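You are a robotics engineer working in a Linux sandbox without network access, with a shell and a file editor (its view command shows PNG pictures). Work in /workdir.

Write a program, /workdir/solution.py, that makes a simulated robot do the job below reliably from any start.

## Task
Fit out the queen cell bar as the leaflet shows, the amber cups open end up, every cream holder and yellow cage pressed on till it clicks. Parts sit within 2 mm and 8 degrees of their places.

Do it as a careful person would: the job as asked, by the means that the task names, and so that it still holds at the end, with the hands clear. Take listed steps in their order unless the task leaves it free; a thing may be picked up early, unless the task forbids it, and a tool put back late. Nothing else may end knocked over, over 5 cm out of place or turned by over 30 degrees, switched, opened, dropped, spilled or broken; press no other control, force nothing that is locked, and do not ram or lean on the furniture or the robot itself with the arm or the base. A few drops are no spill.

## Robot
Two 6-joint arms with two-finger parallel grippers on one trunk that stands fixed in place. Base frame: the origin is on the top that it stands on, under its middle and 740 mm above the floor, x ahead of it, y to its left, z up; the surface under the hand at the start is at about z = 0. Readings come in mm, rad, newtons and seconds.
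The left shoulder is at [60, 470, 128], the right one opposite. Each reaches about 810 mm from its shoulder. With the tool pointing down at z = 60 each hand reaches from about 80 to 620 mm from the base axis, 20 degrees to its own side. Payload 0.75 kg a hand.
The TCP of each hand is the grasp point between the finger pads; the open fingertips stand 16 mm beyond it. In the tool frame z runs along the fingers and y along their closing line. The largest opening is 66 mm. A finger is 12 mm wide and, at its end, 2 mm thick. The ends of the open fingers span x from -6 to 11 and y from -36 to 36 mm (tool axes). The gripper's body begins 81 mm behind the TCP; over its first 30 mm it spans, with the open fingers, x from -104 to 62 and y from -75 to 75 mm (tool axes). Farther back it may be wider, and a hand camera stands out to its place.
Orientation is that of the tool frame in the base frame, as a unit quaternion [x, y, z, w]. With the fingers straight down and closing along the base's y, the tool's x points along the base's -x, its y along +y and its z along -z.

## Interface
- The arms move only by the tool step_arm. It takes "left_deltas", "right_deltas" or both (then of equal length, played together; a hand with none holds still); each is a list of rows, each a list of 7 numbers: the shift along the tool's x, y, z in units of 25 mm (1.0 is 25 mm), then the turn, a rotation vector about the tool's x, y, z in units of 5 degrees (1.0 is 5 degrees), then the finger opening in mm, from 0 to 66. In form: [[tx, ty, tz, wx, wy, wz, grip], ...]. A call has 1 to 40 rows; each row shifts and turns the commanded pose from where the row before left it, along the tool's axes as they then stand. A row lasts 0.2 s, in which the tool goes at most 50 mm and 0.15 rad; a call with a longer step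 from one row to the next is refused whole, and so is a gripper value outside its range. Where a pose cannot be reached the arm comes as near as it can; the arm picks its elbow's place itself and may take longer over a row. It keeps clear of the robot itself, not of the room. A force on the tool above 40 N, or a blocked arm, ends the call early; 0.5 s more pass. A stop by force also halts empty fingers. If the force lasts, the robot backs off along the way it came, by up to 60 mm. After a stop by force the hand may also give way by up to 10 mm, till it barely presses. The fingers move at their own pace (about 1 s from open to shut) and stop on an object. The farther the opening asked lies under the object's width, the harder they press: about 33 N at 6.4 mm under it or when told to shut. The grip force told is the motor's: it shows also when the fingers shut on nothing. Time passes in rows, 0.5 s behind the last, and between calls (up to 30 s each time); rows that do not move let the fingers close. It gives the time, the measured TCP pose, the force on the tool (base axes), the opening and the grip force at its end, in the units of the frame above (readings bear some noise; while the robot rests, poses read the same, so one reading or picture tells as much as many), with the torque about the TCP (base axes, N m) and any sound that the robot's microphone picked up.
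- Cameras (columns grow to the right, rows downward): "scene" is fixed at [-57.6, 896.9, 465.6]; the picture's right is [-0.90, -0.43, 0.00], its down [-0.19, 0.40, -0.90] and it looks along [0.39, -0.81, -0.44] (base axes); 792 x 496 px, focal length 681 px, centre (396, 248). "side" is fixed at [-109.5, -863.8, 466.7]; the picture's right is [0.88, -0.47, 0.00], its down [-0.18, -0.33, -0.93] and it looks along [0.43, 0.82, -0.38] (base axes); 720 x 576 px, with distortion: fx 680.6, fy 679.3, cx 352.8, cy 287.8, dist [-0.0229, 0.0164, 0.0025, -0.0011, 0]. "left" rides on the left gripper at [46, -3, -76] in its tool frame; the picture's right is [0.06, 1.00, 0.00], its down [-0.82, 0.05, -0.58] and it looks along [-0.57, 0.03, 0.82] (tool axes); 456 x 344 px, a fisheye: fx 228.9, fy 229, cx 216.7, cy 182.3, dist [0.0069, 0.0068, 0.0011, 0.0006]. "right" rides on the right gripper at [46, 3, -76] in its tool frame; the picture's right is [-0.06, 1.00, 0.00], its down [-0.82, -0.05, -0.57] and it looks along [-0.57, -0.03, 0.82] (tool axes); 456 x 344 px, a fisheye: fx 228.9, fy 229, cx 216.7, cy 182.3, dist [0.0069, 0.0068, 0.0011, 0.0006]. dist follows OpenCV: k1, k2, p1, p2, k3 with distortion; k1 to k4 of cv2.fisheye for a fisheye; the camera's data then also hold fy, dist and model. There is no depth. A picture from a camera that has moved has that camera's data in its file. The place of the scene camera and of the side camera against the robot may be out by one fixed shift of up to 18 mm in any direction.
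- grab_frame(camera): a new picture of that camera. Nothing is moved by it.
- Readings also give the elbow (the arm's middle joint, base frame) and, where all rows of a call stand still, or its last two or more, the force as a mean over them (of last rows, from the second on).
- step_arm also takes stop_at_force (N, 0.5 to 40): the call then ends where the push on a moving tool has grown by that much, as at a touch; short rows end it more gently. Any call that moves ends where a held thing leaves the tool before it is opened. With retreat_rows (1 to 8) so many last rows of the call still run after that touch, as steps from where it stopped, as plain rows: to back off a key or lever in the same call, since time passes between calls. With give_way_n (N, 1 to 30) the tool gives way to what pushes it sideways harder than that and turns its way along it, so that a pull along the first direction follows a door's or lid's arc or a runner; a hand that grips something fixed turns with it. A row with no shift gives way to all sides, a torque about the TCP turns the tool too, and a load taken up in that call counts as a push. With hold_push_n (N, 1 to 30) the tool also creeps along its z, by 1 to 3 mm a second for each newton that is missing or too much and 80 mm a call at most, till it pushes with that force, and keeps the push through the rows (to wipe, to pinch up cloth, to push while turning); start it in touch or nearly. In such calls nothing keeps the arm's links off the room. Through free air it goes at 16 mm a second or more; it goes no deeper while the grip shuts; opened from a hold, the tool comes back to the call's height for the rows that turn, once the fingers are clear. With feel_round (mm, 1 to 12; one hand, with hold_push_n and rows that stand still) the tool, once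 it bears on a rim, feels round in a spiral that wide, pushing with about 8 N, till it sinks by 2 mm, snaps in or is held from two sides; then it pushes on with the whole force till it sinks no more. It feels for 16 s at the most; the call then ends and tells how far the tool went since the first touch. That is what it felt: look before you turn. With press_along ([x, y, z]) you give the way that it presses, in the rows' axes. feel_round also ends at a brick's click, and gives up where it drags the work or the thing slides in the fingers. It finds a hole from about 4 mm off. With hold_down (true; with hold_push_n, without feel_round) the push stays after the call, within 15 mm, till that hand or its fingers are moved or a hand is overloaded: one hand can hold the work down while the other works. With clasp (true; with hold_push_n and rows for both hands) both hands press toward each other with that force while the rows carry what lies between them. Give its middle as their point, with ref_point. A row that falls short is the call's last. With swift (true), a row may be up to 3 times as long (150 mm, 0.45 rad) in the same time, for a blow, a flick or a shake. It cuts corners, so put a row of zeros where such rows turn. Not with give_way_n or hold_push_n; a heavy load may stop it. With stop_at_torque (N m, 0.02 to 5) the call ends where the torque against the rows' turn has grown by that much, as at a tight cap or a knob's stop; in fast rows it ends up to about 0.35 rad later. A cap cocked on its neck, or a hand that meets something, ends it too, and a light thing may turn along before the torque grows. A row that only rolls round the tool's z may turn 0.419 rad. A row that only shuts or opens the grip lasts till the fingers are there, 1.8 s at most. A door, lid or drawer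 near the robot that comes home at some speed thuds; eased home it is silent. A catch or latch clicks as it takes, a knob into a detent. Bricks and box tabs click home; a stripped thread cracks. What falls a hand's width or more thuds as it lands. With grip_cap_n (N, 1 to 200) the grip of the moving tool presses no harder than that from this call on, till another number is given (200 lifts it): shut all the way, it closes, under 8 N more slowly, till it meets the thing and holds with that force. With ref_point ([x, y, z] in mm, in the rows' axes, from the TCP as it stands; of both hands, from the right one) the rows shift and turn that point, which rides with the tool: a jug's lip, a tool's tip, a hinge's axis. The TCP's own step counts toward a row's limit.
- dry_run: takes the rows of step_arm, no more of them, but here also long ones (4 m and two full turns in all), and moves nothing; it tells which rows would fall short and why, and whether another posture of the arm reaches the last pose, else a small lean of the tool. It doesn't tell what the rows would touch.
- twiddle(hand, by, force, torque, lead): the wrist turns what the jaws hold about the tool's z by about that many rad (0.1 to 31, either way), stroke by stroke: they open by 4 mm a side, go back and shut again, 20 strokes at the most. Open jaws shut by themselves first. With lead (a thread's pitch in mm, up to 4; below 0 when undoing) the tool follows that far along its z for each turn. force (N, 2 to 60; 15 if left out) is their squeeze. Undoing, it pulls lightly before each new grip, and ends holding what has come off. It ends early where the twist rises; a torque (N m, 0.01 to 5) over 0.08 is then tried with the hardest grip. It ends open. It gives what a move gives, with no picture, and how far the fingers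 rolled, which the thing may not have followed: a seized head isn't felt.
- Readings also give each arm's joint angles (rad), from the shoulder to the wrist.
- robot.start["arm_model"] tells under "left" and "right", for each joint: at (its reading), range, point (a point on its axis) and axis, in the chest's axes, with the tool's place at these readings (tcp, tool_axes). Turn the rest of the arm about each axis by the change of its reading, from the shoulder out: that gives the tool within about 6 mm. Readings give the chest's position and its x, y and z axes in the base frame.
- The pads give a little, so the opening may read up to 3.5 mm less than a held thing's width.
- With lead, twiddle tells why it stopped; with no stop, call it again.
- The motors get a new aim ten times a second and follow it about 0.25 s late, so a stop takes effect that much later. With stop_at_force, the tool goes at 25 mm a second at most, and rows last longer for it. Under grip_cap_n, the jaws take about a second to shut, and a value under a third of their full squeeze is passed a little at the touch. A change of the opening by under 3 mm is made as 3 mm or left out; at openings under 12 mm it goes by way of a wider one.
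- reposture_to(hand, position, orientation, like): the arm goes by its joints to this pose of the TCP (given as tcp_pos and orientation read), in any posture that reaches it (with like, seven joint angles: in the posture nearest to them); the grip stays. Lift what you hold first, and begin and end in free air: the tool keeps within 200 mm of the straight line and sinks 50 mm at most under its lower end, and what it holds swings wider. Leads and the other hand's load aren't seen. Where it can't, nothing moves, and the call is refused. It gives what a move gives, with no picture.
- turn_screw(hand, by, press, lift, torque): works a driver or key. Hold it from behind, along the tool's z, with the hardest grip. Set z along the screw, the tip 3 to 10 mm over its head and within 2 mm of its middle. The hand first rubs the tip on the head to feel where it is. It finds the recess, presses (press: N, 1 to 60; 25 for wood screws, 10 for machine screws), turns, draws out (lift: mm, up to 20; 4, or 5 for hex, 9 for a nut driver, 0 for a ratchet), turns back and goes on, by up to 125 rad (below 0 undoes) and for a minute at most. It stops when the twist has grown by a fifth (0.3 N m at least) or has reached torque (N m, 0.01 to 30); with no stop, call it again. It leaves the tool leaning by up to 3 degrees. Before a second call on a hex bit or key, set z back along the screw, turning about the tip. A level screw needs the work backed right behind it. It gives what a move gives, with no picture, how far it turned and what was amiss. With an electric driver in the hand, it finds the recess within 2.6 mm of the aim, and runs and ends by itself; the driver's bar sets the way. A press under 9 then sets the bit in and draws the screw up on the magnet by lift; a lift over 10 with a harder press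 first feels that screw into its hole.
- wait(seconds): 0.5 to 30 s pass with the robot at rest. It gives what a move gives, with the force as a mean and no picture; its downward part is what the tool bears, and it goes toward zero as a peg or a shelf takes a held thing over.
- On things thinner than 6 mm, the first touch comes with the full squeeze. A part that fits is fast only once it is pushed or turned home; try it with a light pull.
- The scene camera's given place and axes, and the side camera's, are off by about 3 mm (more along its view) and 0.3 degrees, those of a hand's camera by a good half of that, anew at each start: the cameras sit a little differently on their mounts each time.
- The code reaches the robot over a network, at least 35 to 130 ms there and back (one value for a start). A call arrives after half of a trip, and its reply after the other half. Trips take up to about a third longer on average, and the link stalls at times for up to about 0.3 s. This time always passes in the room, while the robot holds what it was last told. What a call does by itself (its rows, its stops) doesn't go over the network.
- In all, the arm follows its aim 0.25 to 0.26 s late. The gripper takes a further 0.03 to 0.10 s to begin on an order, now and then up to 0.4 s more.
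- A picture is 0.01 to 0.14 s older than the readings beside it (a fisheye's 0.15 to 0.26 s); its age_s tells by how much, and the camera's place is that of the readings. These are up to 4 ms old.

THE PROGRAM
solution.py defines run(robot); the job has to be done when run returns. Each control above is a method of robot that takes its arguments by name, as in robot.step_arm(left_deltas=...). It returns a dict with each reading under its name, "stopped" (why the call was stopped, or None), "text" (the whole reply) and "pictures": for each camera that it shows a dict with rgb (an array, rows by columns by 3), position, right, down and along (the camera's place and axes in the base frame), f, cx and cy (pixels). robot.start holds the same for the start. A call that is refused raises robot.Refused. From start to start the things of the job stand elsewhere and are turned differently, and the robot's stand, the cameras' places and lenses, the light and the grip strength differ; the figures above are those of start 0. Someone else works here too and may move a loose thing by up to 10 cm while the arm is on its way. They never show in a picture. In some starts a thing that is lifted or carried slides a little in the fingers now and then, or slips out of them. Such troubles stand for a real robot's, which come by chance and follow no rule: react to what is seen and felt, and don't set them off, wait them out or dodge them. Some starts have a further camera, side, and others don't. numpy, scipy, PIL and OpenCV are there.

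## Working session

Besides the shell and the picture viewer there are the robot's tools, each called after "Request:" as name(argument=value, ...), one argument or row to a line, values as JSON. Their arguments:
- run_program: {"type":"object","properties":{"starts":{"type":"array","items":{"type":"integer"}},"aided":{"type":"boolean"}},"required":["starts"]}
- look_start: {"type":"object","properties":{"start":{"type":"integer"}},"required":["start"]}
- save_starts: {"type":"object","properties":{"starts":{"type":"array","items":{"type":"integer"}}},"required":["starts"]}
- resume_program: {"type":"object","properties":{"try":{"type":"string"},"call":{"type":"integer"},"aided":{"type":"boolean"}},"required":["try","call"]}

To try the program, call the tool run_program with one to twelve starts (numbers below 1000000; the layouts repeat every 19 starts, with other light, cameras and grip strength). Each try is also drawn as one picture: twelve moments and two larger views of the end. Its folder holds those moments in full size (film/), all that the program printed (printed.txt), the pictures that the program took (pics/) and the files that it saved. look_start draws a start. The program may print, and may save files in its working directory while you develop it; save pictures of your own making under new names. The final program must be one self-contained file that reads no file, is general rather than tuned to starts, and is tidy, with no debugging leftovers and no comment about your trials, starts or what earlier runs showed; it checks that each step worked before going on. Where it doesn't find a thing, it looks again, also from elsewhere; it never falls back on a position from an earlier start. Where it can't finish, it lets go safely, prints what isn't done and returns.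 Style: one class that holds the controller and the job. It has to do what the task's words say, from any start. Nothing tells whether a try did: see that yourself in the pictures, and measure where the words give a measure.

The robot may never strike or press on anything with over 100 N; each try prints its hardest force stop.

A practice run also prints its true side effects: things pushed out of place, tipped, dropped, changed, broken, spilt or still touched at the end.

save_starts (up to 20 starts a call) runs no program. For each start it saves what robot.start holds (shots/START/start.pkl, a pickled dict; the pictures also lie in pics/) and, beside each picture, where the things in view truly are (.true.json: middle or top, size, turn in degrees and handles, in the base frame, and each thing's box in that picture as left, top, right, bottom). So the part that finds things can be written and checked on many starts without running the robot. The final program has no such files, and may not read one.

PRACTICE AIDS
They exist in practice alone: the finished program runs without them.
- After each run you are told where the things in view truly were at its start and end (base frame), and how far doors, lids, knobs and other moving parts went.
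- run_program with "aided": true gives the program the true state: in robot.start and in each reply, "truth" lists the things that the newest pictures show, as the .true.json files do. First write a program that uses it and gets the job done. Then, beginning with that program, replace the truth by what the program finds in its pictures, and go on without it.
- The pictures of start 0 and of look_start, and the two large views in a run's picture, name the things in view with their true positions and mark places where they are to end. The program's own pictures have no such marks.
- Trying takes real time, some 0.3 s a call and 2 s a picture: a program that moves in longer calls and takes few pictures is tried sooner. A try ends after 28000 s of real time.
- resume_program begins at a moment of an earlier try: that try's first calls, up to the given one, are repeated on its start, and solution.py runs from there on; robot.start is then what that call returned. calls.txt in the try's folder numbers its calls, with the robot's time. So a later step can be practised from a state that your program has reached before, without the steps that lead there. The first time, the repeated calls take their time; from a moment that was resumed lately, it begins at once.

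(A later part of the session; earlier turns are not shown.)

```bash
cd /workdir && cp -r src src_bak5 && wc -l src/* && cat src/10_head* src/20_arm*
```

```text
  370 src/10_head.py
  219 src/20_arm.py
  239 src/30_view.py
  144 src/40_plan.py
  130 src/50_parts.py
  114 src/60_survey.py
  139 src/70_choose.py
  285 src/80_handle.py
  140 src/90_job.py
 1780 total
"""Fits out the queen cell bar: holders on the studs, cups in the holders, cages over the cups."""
import contextlib
import functools
import itertools
from types import SimpleNamespace as Record

import cv2
import numpy as np
from scipy import ndimage
from scipy.spatial.transform import Rotation

HANDS = ("left", "right")
MOVING_JOINTS = [0, 1, 3, 4, 5, 6]
FINE_JOINTS = [1, 3, 4]
EX, EY, UP = np.eye(3)
TOOL_DOWN = np.diag([-1.0, 1.0, -1.0])

# The arm: masses in kg, give of the joints in rad per N m, their slack in rad (bare, per N m).
LINK_MASSES = (0.8, 0.7, 0.8)
JOINT_GIVE = np.array([0.0, 3.4, 2.8, 0.0, 0.0, 0.0]) * 1e-3
JOINT_SLACK = np.array([4.8, 2.5, 6.8, 2.2, 1.5, 4.0]) * 1e-3
SLACK_PER_LOAD = np.array([0.0, 1.35, 0.0, 0.0, 0.0, 0.0]) * 1e-3
LINK_FLEX = np.array([0.0, 0.0, 1.5, 3.0, 2.5, 0.0]) * 1e-3
# A joint that is farther than this from where its command should put it has been held back.
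MOST_BIAS = 0.03
# How far a joint's command has to lead its reading, in rad, for each N m that it is to press with.
JOINT_YIELD = np.array([23.3, 3.8, 4.4, 100.0, 27.0, 96.0]) * 1e-3
# Spread of the calibration's unknowns: joint offsets, flex of the links, camera shift, camera turn.
CALIBRATION_SPREAD = np.r_[0.02, 0.02, 0.02, 0.05, 0.05, 0.07, 0.0007, 0.0012, 0.003, 0.003,
                           [2.0] * 3, [0.004] * 3]

# One finger's outline as its camera sees it (tool frame, y from the pad's face, mm):
# outer knuckle, near corner of the tip, far corner of the tip, far edge of the pad.
FINGER_OUTLINE = np.array([[17.6, 19.3, -30.5], [7.6, 0.0, 18.0], [-2.0, 0.0, 18.0], [-20.6, 4.5, -43.3]])

# The hand's hull (tool frame, mm). A finger's sections: z, least x, greatest x, thickness, margin.
FINGER_SECTIONS = ((17, -5, 11, 3, 0), (7, -7, 12, 7, 1), (-5, -11, 14, 11, 2), (-18, -15, 16, 16, 3),
                   (-32, -19, 18, 21, 4), (-48, -23, 23, 27, 6), (-64, -25, 25, 32, 8))
BODY_HULL = np.array([[x, y, z, 10] for x in np.linspace(-104, 62, 9) for y in np.linspace(-75, 75, 8)
                      for z in (-81, -111, -150) if z == -81 or x in (-104, 62) or abs(y) == 75])
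FINGERTIP, TIP_HALF_WIDTH = np.array([2.5, 0.0, 17.0]), 8.0
PITCHES = (-55, -45, -30, -15, 0, 15, 25, 35)
PITCH_LIMITS = (-70.0, 50.0)
# The tilts at which a part can be set down on the table, and the cost of the moves that are then still to come.
RESTS = ((0, 12), (90, 28), (-90, 28), (180, 45))
APPROACH = 30.0
PUSHES = range(6, 28, 3)
# Where a part that lands on a rim is tried next (tool axes, mm).
SEARCH = np.array([[0, 0, 0], [0, 0, 0], [1, 0, 0], [-1, 0, 0], [0, 1, 0], [0, -1, 0], [0, 0, 0]])
MOST_ROUNDS = 100
# Ways round an obstacle, smallest first: the arm is raised, drawn in or stretched out, and swung aside.
DETOURS = sorted((np.array([swing, -lift - 0.6 * fold, fold, 0, 0, 0])
                  for lift in (0, 0.06, 0.13, 0.22, 0.35, 0.5, 0.8) for fold in (0, -0.3, 0.4, -0.6, 0.8, 1.3)
                  for swing in (0, -0.15, 0.15, -0.4, 0.4)), key=lambda detour: np.abs(detour) @ [3, 2, 1, 0, 0, 0])

# The jig in its own frame (y along the bar), as boxes: y of the middle, half x, half y, foot, top.
JIG_FOOT = 0.9
SOCKET_YS = (-75.0, -25.0, 25.0, 75.0)
JIG_BOXES = np.array([[0, 34.3, 144.1, 0, 19.3], [0, 13.1, 129.7, 19.3, 31.6]]
                     + [[y, 12.3, 12.35, 31.6, 32.8] for y in SOCKET_YS]
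                     + [[y, 27.8, 7.8, 32.5, 34.5] for y in (-116, 116)]) + [0, 0, 0, JIG_FOOT, JIG_FOOT]
PLATE_TOP = JIG_BOXES[2, 4]

# Where the left hand looks over the table from (x, y, pitch); the right one mirrors it.
OVERVIEW_STOPS = ((260, 420, 5), (380, 450, -8), (380, 200, -8), (270, 120, 5), (150, 210, 3))
OVERVIEW_SHIFTS = (0, 0, -50, 40, -90)
HEADINGS = np.arange(-180.0, 180.0, 20.0)
PLAN_CELL = 3.0
PLAN_GRID = np.moveaxis(np.mgrid[-60:730:PLAN_CELL, -750:660:PLAN_CELL], 0, -1)
# The boards' looks and half sizes; the leaflet's half width and lean.
BOARDS = {"green": (60.0, 110.0, 2.5), "brown": (25.0, 100.0, 11.0)}
LEAFLET_HALF, LEAFLET_LEAN = 210.0, 34.0

# Light wood: lightness, redness and blueness as logarithms, and how far cameras and light may take them.
WOOD_TONES, WOOD_TONE_SPREAD = np.array([5.1, 0.21, -0.32]), np.array([0.7, 0.16, 0.22])

# The parts, in mm about their middles, in the order in which they are fitted.
# seat: the height of a fitted part's middle over the socket plate. entry: how much higher it first meets anything.
# rim: held up higher than this over its seat, it has missed the mouth. inside: this low it has surely found it.
# width: what the fingers read when they hold it. squeeze: their force.
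# pitch: the best pitch of the tool to fit it, and the cost of each degree off. slant: how aslant it may be set down.
# holds: where along its axis the fingertips go when it stands, and when it lies.
# pixel, scale: the grain at which it is matched. least: the score of a match that is to be believed.
# vague: by how many degrees its lean in one picture may be wrong. slots: how many ring its side.
# profile: radius and height of each corner from the foot's middle to the top's, and the shade of the face after it.
SHAPES = {
    "holder": Record(
        radius=11.0, half=8.0, seat=8.0, entry=8.0, rim=8.5, inside=2.5, width=21.0, squeeze=200, clicks=True,
        pitch=(0, 1.5), slant=20, holds=((-4, -2, 0), (0.5,)), pixel=0.5, scale=2.0, least=60, vague=9, slots=0,
        profile=np.array([[0, -0.5, -0.7], [7, -0.5, -0.8], [7, -8, 0], [11, -8, -0.45], [11, 3, -0.36],
                          [9.5, 3, -0.2], [9.5, 6.7, -0.08], [8.05, 8, 0], [7.05, 8, 0], [6.1, 6.6, -0.5],
                          [6.1, 3.5, -0.29], [0, 3.5, 0]])),
    "cup": Record(
        radius=6.0, half=6.5, seat=17.8, entry=5.0, rim=2.5, inside=0.0, width=11.0, squeeze=12, clicks=False,
        pitch=(15, 0.4), slant=15, holds=((0.5, 2), (-2.5,)), pixel=0.4, scale=2.0, least=70, vague=9, slots=0,
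        profile=np.array([[0, -6.5, 0], [4.9, -6.5, -0.1], [5.5, 6.5, 0], [4, 6.5, -0.93], [3.6, -5, -1.3],
                          [0, -5, 0]])),
    "cage": Record(
        radius=11.5, half=34.0, seat=45.3, entry=13.0, rim=3.7, inside=2.5, width=21.0, squeeze=200, clicks=True,
        pitch=(0, 1.5), slant=0, holds=((12, 18), (8, 0, 18, -8, -18, 26, -26)), pixel=0.8, scale=4.0, least=700,
        vague=1, slots=8,
        profile=np.array([[0, 32, -0.7], [9.4, 32, -0.65], [9.4, -34, 0], [11, -34, 0], [11, -24.2, -0.15],
                          [10.8, 26.6, 0], [10.8, 34, 0], [0, 34, 0]])),
}
KINDS = list(SHAPES)
# How a rendering's layers (outline, shade, normals, rim of the outline) usually show in the likeness and in
# the lightness: their strengths, the spread of these, and the picture's noise.
LAYER_MODELS = ((np.array([0.85, 0, 0, 0, 0, 0]), np.array([0.06, 0.1, 0.01, 0.01, 0.01, 0.3]), 0.25),
                (np.array([0, 1.0, 0, 0, 0.22, 0]), np.array([0.4, 0.06, 0.1, 0.1, 0.1, 0.1]), 0.2))
SLOTTED_FACE = 4


def unit(v):
    v = np.asarray(v, float)
    return v / np.maximum(np.linalg.norm(v, axis=-1, keepdims=True), 1e-12)


def turn(vector):
    """The rotation matrix of a rotation vector."""
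    return cv2.Rodrigues(np.asarray(vector, float))[0]


def turn_of(matrix):
    return Rotation.from_matrix(matrix).as_rotvec()


def about(axis, degrees):
    return turn(np.radians(degrees) * np.asarray(axis, float))


def tool_axes(heading, pitch):
    """The tool pointing down, its camera away from the heading; a pitch below 0 points it toward the heading."""
    return about(UP, heading) @ TOOL_DOWN @ about(EY, pitch)


def bearing(vector):
    return np.degrees(np.arctan2(vector[1], vector[0]))


def wrap(degrees):
    return (degrees + 180) % 360 - 180


def angle_between(a, b):
    return np.degrees(np.arccos(np.clip(np.dot(unit(a), unit(b)), -1, 1)))


def nearest_rotation(matrix):
    u, _, vt = np.linalg.svd(np.asarray(matrix, float))
    return u @ vt


def frame_of(axis):
    """Some right-handed axes whose third is this direction."""
    x, y, z = axis / np.linalg.norm(axis)
    sign = 1.0 if z >= 0 else -1.0
    k = -1 / (sign + z)
    return np.array([[1 + sign * x * x * k, x * y * k, x], [sign * x * y * k, sign + y * y * k, y], [-sign * x, -y, z]])


def rim_points(axis, radius, half):
    """Points round both ends and the middle of a cylinder."""
    angles = np.linspace(0, 2 * np.pi, 8, endpoint=False)
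    return np.array([[radius * np.cos(a), radius * np.sin(a), h] for a in angles for h in (-half, 0, half)]) @ frame_of(axis).T


def outline_of(part):
    shape = SHAPES[part.kind]
    return part.centre + rim_points(part.axis, shape.radius, shape.half)


def likely_part(kind, centre, axis, promise, doubt=5.0, known=False):
    """A loose part: how well worth a look it is, how far (mm) it may be off, and whether it has been measured."""
    return Record(kind=kind, centre=centre, axis=axis, promise=promise, doubt=doubt, known=known)


def apart(a, b):
    """The level distance between two points."""
    return np.linalg.norm((a - b)[:2])


def reach_down(kind, axis):
    """How far below its middle a part's lowest point lies."""
    return SHAPES[kind].half * abs(axis[2]) + SHAPES[kind].radius * np.hypot(*axis[:2])


def lean_of(held):
    """The pitch of the tool at which the part that it holds is upright."""
    return np.degrees(np.arctan2(held.axis[0], -held.axis[2]))


def loose_ways(axis, across, height, tilt):
    """The ways in which a part that is not held may be off."""
    return np.r_[np.c_[np.diag([across, across, height]), np.zeros((3, 3))],
                 np.c_[np.zeros((2, 3)), frame_of(axis)[:, :2].T * tilt]]


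def jacobian(function, x, steps):
    """The function's value at x and its derivatives by forward differences."""
    value = function(x)
    columns = [(function(x + step * e) - value) / step for step, e in zip(steps, np.eye(len(x)))]
    return value, np.array(columns).T


def sample(image, pixels, interpolation=cv2.INTER_LINEAR):
    pixels = np.asarray(pixels, np.float32)
    return cv2.remap(image, pixels[..., 0], pixels[..., 1], interpolation)


def to_pixels(lens, points):
    """Projects points of the camera's frame through a fisheye."""
    radius = np.maximum(np.hypot(points[..., 0], points[..., 1]), 1e-9)
    theta = np.arctan2(radius, points[..., 2])
    bent = theta * np.polyval([*lens.dist[::-1], 1.0], theta ** 2)
    return points[..., :2] * (bent / radius)[..., None] * lens.focal + lens.centre


def to_rays(lens, pixels):
    flat = (np.asarray(pixels, float) - lens.centre) / lens.focal
    bent = np.maximum(np.linalg.norm(flat, axis=-1), 1e-9)
    theta = bent
    for _ in range(8):
        theta = bent / np.polyval([*lens.dist[::-1], 1.0], theta ** 2)
    return np.concatenate([flat * (np.sin(theta) / bent)[..., None], np.cos(theta)[..., None]], -1)


def rays_hit_box(points, eye, low, high):
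    """Tells for each point whether the box lies between it and the eye."""
    way = eye - points + 1e-9
    first, second = (low - points) / way, (high - points) / way
    enter, leave = np.minimum(first, second).max(1), np.maximum(first, second).min(1)
    return (enter < leave) & (leave > 0) & (enter < 1)


def ramp(values, low, high):
    return np.clip((values - low) / (high - low), 0, 1)


def likeness(kind, tones):
    """From 0 to 1, how much each pixel's tones are those of a thing of this kind."""
    light, red, blue = np.moveaxis(tones, -1, 0)
    green = -red - 0.6 * blue
    if kind == "cage":
        return ramp(blue, -0.25, -0.8) * ramp(green, -0.05, 0.25)
    if kind == "cup":
        return np.maximum(ramp(red, 0.1, 0.3) * ramp(blue, -0.12, -0.42), ramp(red - 0.2 * np.minimum(light + 1.7, 0), 0.38, 0.5))
    if kind == "far cup":
        return np.maximum(likeness("cup", tones), 0.7 * ramp(red, 0.07, 0.2) * ramp(light, -0.8, -0.55))
    if kind == "holder":
        green = blur(green, 1.0)
        return ramp(green, 0.008, 0.028) * ramp(green, 0.16, 0.1) * ramp(red, 0.08, 0.02) * ramp(light, -2.3, -1.8)
    if kind == "far holder":
        return opened(likeness("holder", tones) * ramp(light, -1.3, -0.9), 5)
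    if kind == "green":
        return ramp(red, -0.2, -0.35) * ramp(green, 0.15, 0.3)
    if kind == "brown":
        return ramp(red, 0.1, 0.25) * ramp(blue, -0.6, -0.35)
    if kind == "table":
        return ramp(np.abs(red), 0.12, 0.06) * ramp(np.abs(blue), 0.16, 0.1) * ramp(light, -0.7, -0.5)
    if kind == "jig":
        return ramp(light, -0.35, -0.75) * ramp(red, -0.05, 0.05) - 0.4
    return ramp(blue, 0.07, 0.16) * ramp(light, -0.8, -0.5)


def render(shape, centre, axis, eye, rays, softness):
    """The layers of a part's look along rays from an eye."""
    frame = frame_of(axis)
    origin, ways = (eye - centre) @ frame, rays.reshape(-1, 3) @ frame
    flat, toward = (ways[:, :2] ** 2).sum(1), ways[:, :2] @ origin[:2]
    near = np.flatnonzero(toward ** 2 >= flat * (origin[:2] @ origin[:2] - shape.radius ** 2))
    ways, flat, toward = ways[near], flat[near], toward[near]
    corners, edges = shape.profile[:-1, :2], np.diff(shape.profile[:, :2], axis=0)
    outward, upward = unit(edges[:, ::-1] * [1, -1]).T[..., None]
    gap = outward * corners[:, :1] + upward * (corners[:, 1:] - origin[2])
    a = outward ** 2 * flat - (upward * ways[:, 2]) ** 2 + 1e-15
    b = outward ** 2 * toward + upward * ways[:, 2] * gap
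    c = outward ** 2 * (origin[:2] @ origin[:2]) - gap ** 2
    depths = (-b - np.sign(outward) * np.sqrt(np.maximum(b * b - a * c, 0))) / a
    radii = np.sqrt(np.maximum(origin[:2] @ origin[:2] + depths * (2 * toward + depths * flat), 1e-9))
    across, up = radii - corners[:, :1], origin[2] + depths * ways[:, 2] - corners[:, 1:]
    along = (across * edges[:, :1] + up * edges[:, 1:]) / (edges ** 2).sum(1, keepdims=True)
    depths[(np.abs(across * outward + up * upward) > 1e-3) | (np.abs(along - 0.5) > 0.5)] = np.inf
    hit = np.flatnonzero(depths.min(0) < np.inf)
    face = depths[:, hit].argmin(0)
    points = origin + depths[face, hit, None] * ways[hit]
    normals = np.c_[points[:, :2] / radii[face, hit, None] * outward[face], upward[face]] @ frame.T
    layers = np.zeros((rays[..., 0].size, 5), np.float32)
    ripple = np.cos(2 * np.pi * shape.slots * along[face, hit]) * (face == SLOTTED_FACE) * bool(shape.slots)
    layers[near[hit]] = np.c_[np.ones(len(hit)), shape.profile[face, 2] * (1 - ripple), normals]
    layers = blur(layers.reshape(*rays.shape[:2], 5), softness)
    return np.dstack([layers, 4 * layers[..., 0] * (1 - layers[..., 0])])


def blur(image, sigma):
    return cv2.GaussianBlur(image, (0, 0), sigma)


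def opened(image, width):
    """The image without its bright specks and lines of less than this width."""
    return cv2.morphologyEx(blur(image, 0.7), cv2.MORPH_OPEN, cv2.getStructuringElement(cv2.MORPH_ELLIPSE, (width, width)))
< truncated lines 312-315 >
...tern of weights(x, y), and the turn that gives it."""
    count = int(reach / PLAN_CELL)
    grid = np.moveaxis(np.mgrid[-count:count + 1, -count:count + 1], 0, -1) * PLAN_CELL
    patterns = [pattern(*np.moveaxis(grid @ about(UP, yaw)[:2, :2], -1, 0)).astype(np.float32) for yaw in yaws]
    scores = np.array([cv2.filter2D(plan, -1, weights, borderType=cv2.BORDER_CONSTANT) for weights in patterns])
    return scores.max(0), np.asarray(yaws)[scores.argmax(0)]


def best_match(plan, pattern, reach, yaws):
    """The score, place and turn of a pattern's best match in a plan."""
    scores, turns = match_plan(plan, pattern, reach, yaws)
    cell = np.unravel_index(scores.argmax(), scores.shape)
    return scores[cell], np.r_[PLAN_GRID[cell], 0], turns[cell]


def slab_pattern(half_x, half_y, rim, x, y):
    """A rectangle against its surroundings."""
    outside = np.maximum(np.abs(x) - half_x, np.abs(y) - half_y)
    inner = ramp(outside, PLAN_CELL / 2, -PLAN_CELL / 2)
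    outer = (1 - inner) * (outside < rim)
    return inner / inner.sum() - 1.5 * outer / outer.sum()


def leaflet_pattern(x, y):
    """The strip over the leaflet's foot against the table before and beside it."""
    strip = (x > 0) & (x < 24) & (np.abs(y) < LEAFLET_HALF)
    around = (np.abs(x) < 24) & (np.abs(y) < LEAFLET_HALF + 30) & ~strip
    return strip / strip.sum() - around / around.sum()


def jig_pattern(x, y):
    """The jig's dark base and plates against its light bar and the table."""
    x, y = np.abs(x), np.abs(y)
    base = (x < 35) & (y < 145)
    light = (x < 13) & (y < 130) & (np.abs(np.abs(y - 50) - 25) > 12)
    return (base - 2.5 * light - 0.8 * ((x < 52) & (y < 175) & ((x > 39) | (y > 150)))) / base.sum()


def box(middle, axes, half):
    return np.r_[middle, np.ravel(axes), half]


def distances(points, boxes):
    """From each point to the nearest of the boxes."""
    local = np.matmul(points - boxes[:, None, :3], boxes[:, 3:12].reshape(-1, 3, 3))
    beyond = np.abs(local) - boxes[:, None, 12:]
    return (np.linalg.norm(np.maximum(beyond, 0), axis=-1) + np.minimum(beyond.max(-1), 0)).min(0)


def hidden(points, eye, boxes):
    """Tells for each point whether one of the boxes hides it from the eye."""
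    frames = [(each[:3], each[3:12].reshape(3, 3), each[12:]) for each in boxes]
    return np.any([rays_hit_box((points - middle) @ axes, (eye - middle) @ axes, -half, half)
                   for middle, axes, half in frames], 0)


@functools.lru_cache(None)
def hand_hull(opening):
    """Spheres (x, y, z, radius) that cover the fingers and the gripper's body."""
    fingers = [[x, side * (opening / 2 + y), z, margin] for z, low, high, thickness, margin in FINGER_SECTIONS
               for x in np.linspace(low, high, 3) for y in (0, thickness) for side in (-1, 1)]
    return np.r_[fingers, BODY_HULL]


class Setback(Exception):
    """A step did not work; the job looks again and goes on."""


class QueenCellBar:
    """The controller of both arms and the job."""

    def __init__(self, robot):
        self.robot = robot
        self.reply = robot.start
        self.arms = {hand: self.build_arm(hand) for hand in HANDS}
        self.jig = None
        self.jig_sightings = []
        self.fixtures = {}
        self.table = np.ones(PLAN_GRID.shape[:2], np.float32)
        self.parts = []
        self.misses = []
        self.clicks = 0
        self.calibrated = False
        self.sockets = [Record(y=y, stack=[]) for y in SOCKET_YS]

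    # ------------------------------------------------------------------ kinematics

    def build_arm(self, hand):
        """Takes an arm's dimensions from the robot's own model."""
        start = self.robot.start
        model = start["arm_model"][hand]
        chest = np.array(start["chest axes"], float).T
        points = np.array(model["point"], float)[MOVING_JOINTS] @ chest.T + start["chest position"]
        tcp = chest @ model["tcp"] + start["chest position"]
        shoulder, elbow, wrist = points[1], points[2], points[4]
        upper = np.linalg.norm(elbow - shoulder)
        side = chest @ model["axis"][1]
        lean = np.arctan2((elbow - shoulder) @ np.cross(side, UP), (elbow - shoulder)[2])
        arm = Record(hand=hand, shoulder=shoulder, upper=upper, fore=np.linalg.norm(wrist - elbow),
                     tool=np.linalg.norm(tcp - wrist), crank=lean - model["at"][1],
                     sense=np.sign(model["axis"][0][2]), limits=np.array(model["range"])[MOVING_JOINTS],
                     calibration=np.zeros(len(CALIBRATION_SPREAD)), finger_fit=None,
                     bias=np.zeros(6), play=np.zeros(6), grip=66.0, held=None, lens=None, table_tones=[],
                     snags=[], parked=False)
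        arm.q = self.read_joints(arm)
        arm.home = self.posture(arm, shoulder * [1, 0.9, 0] + [200, 0, 300], TOOL_DOWN)
        arm.command = arm.q + self.sag(arm, arm.q)
        return arm

    @staticmethod
    def chain(arm, q):
        """The tool's place and axes at these joint angles, with a point and the axis of each joint."""
        base = turn(UP * arm.sense * q[0])
        side = base[:, 1]
        elbow = arm.shoulder + arm.upper * (base @ [np.sin(q[1] + arm.crank), 0, np.cos(q[1] + arm.crank)])
        fore = base @ turn(EY * (q[1] + q[2])) @ turn(UP * arm.sense * q[3])
        wrist = elbow + arm.fore * fore[:, 2]
        axes = fore @ turn(EY * q[4]) @ turn(UP * arm.sense * q[5])
        return (wrist + arm.tool * axes[:, 2], axes,
                np.array([arm.shoulder, arm.shoulder, elbow, wrist, wrist, wrist]),
                np.array([UP * arm.sense, side, side, fore[:, 2] * arm.sense, fore[:, 1], axes[:, 2] * arm.sense]))

    @staticmethod
    def posture(arm, place, axes):
        """The joint angles that reach a pose, the wrist always bent the same way; None if it is too far."""
        reach = place - arm.tool * axes[:, 2] - arm.shoulder
        span, a, b = np.linalg.norm(reach), arm.upper, arm.fore
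        if not abs(a - b) + 1 < span < a + b - 1e-3:
            return None
        heading, slope = np.arctan2(reach[1], reach[0]), np.arctan2(np.hypot(*reach[:2]), reach[2])
        shoulder = slope - np.arccos((a * a + span * span - b * b) / (2 * a * span)) - arm.crank
        fore = slope + np.arccos((b * b + span * span - a * a) / (2 * b * span))
        w = (turn(UP * heading) @ turn(EY * fore)).T @ axes
        return np.array([arm.sense * heading, shoulder, fore - shoulder, arm.sense * np.arctan2(w[1, 2], w[0, 2]),
                         np.arccos(np.clip(w[2, 2], -1, 1)), arm.sense * np.arctan2(w[2, 1], -w[2, 0])])

    def loads(self, arm, q):
        """The torque that the arm's own weight puts on each joint, in N m."""
        place, axes, points, joint_axes = self.chain(arm, q)
        centres = (0.4 * points[1] + 0.6 * points[2], (points[2] + points[4]) / 2, place - 110 * axes[:, 2])
        torques = np.zeros(6)
        for mass, centre, carriers in zip(LINK_MASSES, centres, (2, 3, 6)):
            lever = (centre - points[:carriers]) * 9.81e-3 * mass
            torques[:carriers] += lever[:, 0] * joint_axes[:carriers, 1] - lever[:, 1] * joint_axes[:carriers, 0]
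        return torques

    def sag(self, arm, q):
        return -JOINT_GIVE * self.loads(arm, q)

    def slack(self, arm, q):
        return JOINT_SLACK + SLACK_PER_LOAD * np.abs(self.loads(arm, q))

    def joint_errors(self, arm, q, calibration=None):
        """How far the links truly stand from the motors' readings."""
        calibration = arm.calibration if calibration is None else calibration
        return calibration[:6] + (LINK_FLEX + np.r_[0, calibration[6:10], 0]) * self.loads(arm, q)

    def pose(self, arm, q=None, calibration=None):
        """The tool's true place and axes at these readings (by default the present ones)."""
        q = arm.q if q is None else q
        return self.chain(arm, q + self.joint_errors(arm, q, calibration))[:2]

    def solve(self, arm, place, axes):
        """The readings at which the tool truly has this pose, or None."""
        q = self.posture(arm, place, axes)
        return None if q is None else q - self.joint_errors(arm, q)

    def read_joints(self, arm):
        """The joint readings, refined by the finer reading of the tool's pose."""
        rough = np.array(self.reply[f"{arm.hand}_joint angles"], float)[MOVING_JOINTS]
        axes = Rotation.from_quat(self.reply[f"{arm.hand}_orientation"]).as_matrix()
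        return self.refine_joints(arm, rough, np.array(self.reply[f"{arm.hand}_tcp_pos"], float), axes, 0.002)

    def refine_joints(self, arm, rough, place, axes, axes_spread):
        now, now_axes, points, joint_axes = self.chain(arm, rough)
        rows = np.r_[np.cross(joint_axes, now - points).T / 0.1, joint_axes.T / axes_spread, np.eye(6) / 0.002]
        gaps = np.r_[(place - now) / 0.1, turn_of(axes @ now_axes.T) / axes_spread, np.zeros(6)]
        return rough + np.linalg.lstsq(rows, gaps, rcond=None)[0]

    # ------------------------------------------------------------------ motion

    def take(self, reply):
        """Notes a reply's readings, and where each joint stands within its slack."""
        self.reply = reply
        heard = [line for line in reply["text"].splitlines() if line.startswith("heard")]
        self.clicks += any("snap" in line or "click" in line for line in heard)
        for arm in self.arms.values():
            arm.q = self.read_joints(arm)
            lag, slack = arm.command - arm.q - self.sag(arm, arm.q), self.slack(arm, arm.q)
            arm.play = np.clip(lag - arm.bias, -slack, slack)
            arm.bias = np.clip(lag - arm.play, -MOST_BIAS, MOST_BIAS)
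        return reply

    @staticmethod
    def snag(arm, q, reason):
        """A setback in a posture, which is shunned from now on."""
        arm.snags.append(q)
        return Setback(reason)

    def opening(self, arm):
        return self.reply[f"{arm.hand}_opening"]

    def between(self, arm, start, end, step=30.0):
        """Joint angles evenly spaced from start to end, each a short row from the one before."""
        swing = np.abs(end - start)
        length = np.linalg.norm(self.chain(arm, end)[0] - self.chain(arm, start)[0])
        count = int(max(length / step, swing.sum() / 0.14, swing[:3].max() / 0.06)) + 1
        return list(np.linspace(start, end, count + 1)[1:])

    def send(self, arm, commands, rest=0, **options):
        """Plays a list of joint commands as rows of step_arm, then some rows that stand still."""
        knots = [arm.command, *commands]
        commands = [q for a, b in zip(knots, knots[1:]) for q in self.between(arm, a, b)] + [knots[-1]] * rest
        for first in range(0, len(commands), 40):
            batch = commands[first:first + 40]
            poses = [self.chain(arm, q)[:2] for q in [arm.command] + batch]
            rows = [[*(axes.T @ (end - start) / 25), *(np.degrees(turn_of(axes.T @ end_axes)) / 5), arm.grip]
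                    for (start, axes), (end, end_axes) in zip(poses, poses[1:])]
            reply = self.robot.step_arm(**{f"{arm.hand}_deltas": np.array(rows).tolist()}, **options)
            arm.command = batch[-1]
            self.take(reply)
            if reply["stopped"]:
                arm.command, arm.bias = arm.q, np.zeros(6)
                raise self.snag(arm, arm.q, reply["stopped"])
        return self.reply

    def aim_for(self, arm, q, motion):
        """The command that brings the joints to q, each coming from the side that its motion tells."""
        play = np.where(np.abs(motion) > 4e-4, np.sign(motion) * self.slack(arm, q), arm.play)
        return q + self.sag(arm, q) + arm.bias + play

    def glide(self, arm, place, axes=None, step=8.0):
        """Moves the tool along a straight line to a pose."""
        here, here_axes = self.pose(arm)
        swing = np.zeros(3) if axes is None else turn_of(axes @ here_axes.T)
        count = int(max(np.linalg.norm(place - here) / step, np.linalg.norm(swing) / 0.08)) + 1
        path = [arm.q]
        for share in np.arange(1, count + 1) / count:
            q = self.solve(arm, here + share * (place - here), turn(share * swing) @ here_axes)
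            if q is None or np.abs(q - path[-1]).max() > 0.6:
                raise Setback("a place is out of reach")
            path.append(q)
        return self.send(arm, [self.aim_for(arm, q, q - arm.q) for q in path[1:]])

    def reposture(self, arm, q):
        """Goes by the joints to these readings; this also makes the commanded pose known again."""
        command = q + self.sag(arm, q)
        place, axes = self.chain(arm, command)[:2]
        reply = self.robot.reposture_to(hand=arm.hand, position=place.tolist(),
                                        orientation=Rotation.from_matrix(axes).as_quat().tolist(),
                                        like=np.insert(command, 2, 0.0).tolist())
        arm.command, arm.bias = command, np.zeros(6)
        return self.take(reply)

    def tool_point(self, arm, tip):
        """Where a point of the tool is, and the rates at which the joints shift it and turn the tool."""
        place, axes, points, joint_axes = self.chain(arm, arm.q + self.joint_errors(arm, arm.q))
        point = place + axes @ tip
        return point, np.r_[np.cross(joint_axes, point - points).T, joint_axes.T]

    def settle(self, arm, place, axes, tip, tolerance, height_tolerance, tries):
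        """Nudges the joints till a point of the tool lies where that pose would put it."""
        goal = place + axes @ tip
        weights = np.r_[1, 1, tolerance / height_tolerance, [25.0] * 3]
        for attempt in range(tries + 1):
            point, rates = self.tool_point(arm, tip)
            error = np.r_[goal - point, turn_of(axes @ self.pose(arm)[1].T)]
            if attempt == tries or (np.linalg.norm(error[:2]) < tolerance and abs(error[2]) < height_tolerance
                                    and np.linalg.norm(error[3:]) < 0.025):
                return error[:3]
            rates = rates * weights[:, None]
            choices = []
            for used in itertools.product((0, 1), repeat=3):
                free = np.array(used + (1, 1, 1), bool)
                motion = np.zeros(6)
                motion[free] = np.linalg.solve(rates[:, free].T @ rates[:, free] + 30 * np.eye(free.sum()),
                                               rates[:, free].T @ (error * weights))
                reversals = (motion[:3] * arm.play[:3] < 0).sum()
                cost = ((rates @ motion - error * weights) ** 2).sum() + (0.3 * sum(used) + reversals) * tolerance ** 2
                choices.append((cost, motion))
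            motion = min(choices, key=lambda choice: choice[0])[1]
            self.send(arm, [self.aim_for(arm, arm.q + motion, motion)])

    def set_grip(self, arm, opening, **options):
        arm.grip = min(float(opening), 66.0)
        return self.send(arm, [], rest=2, **options)
```

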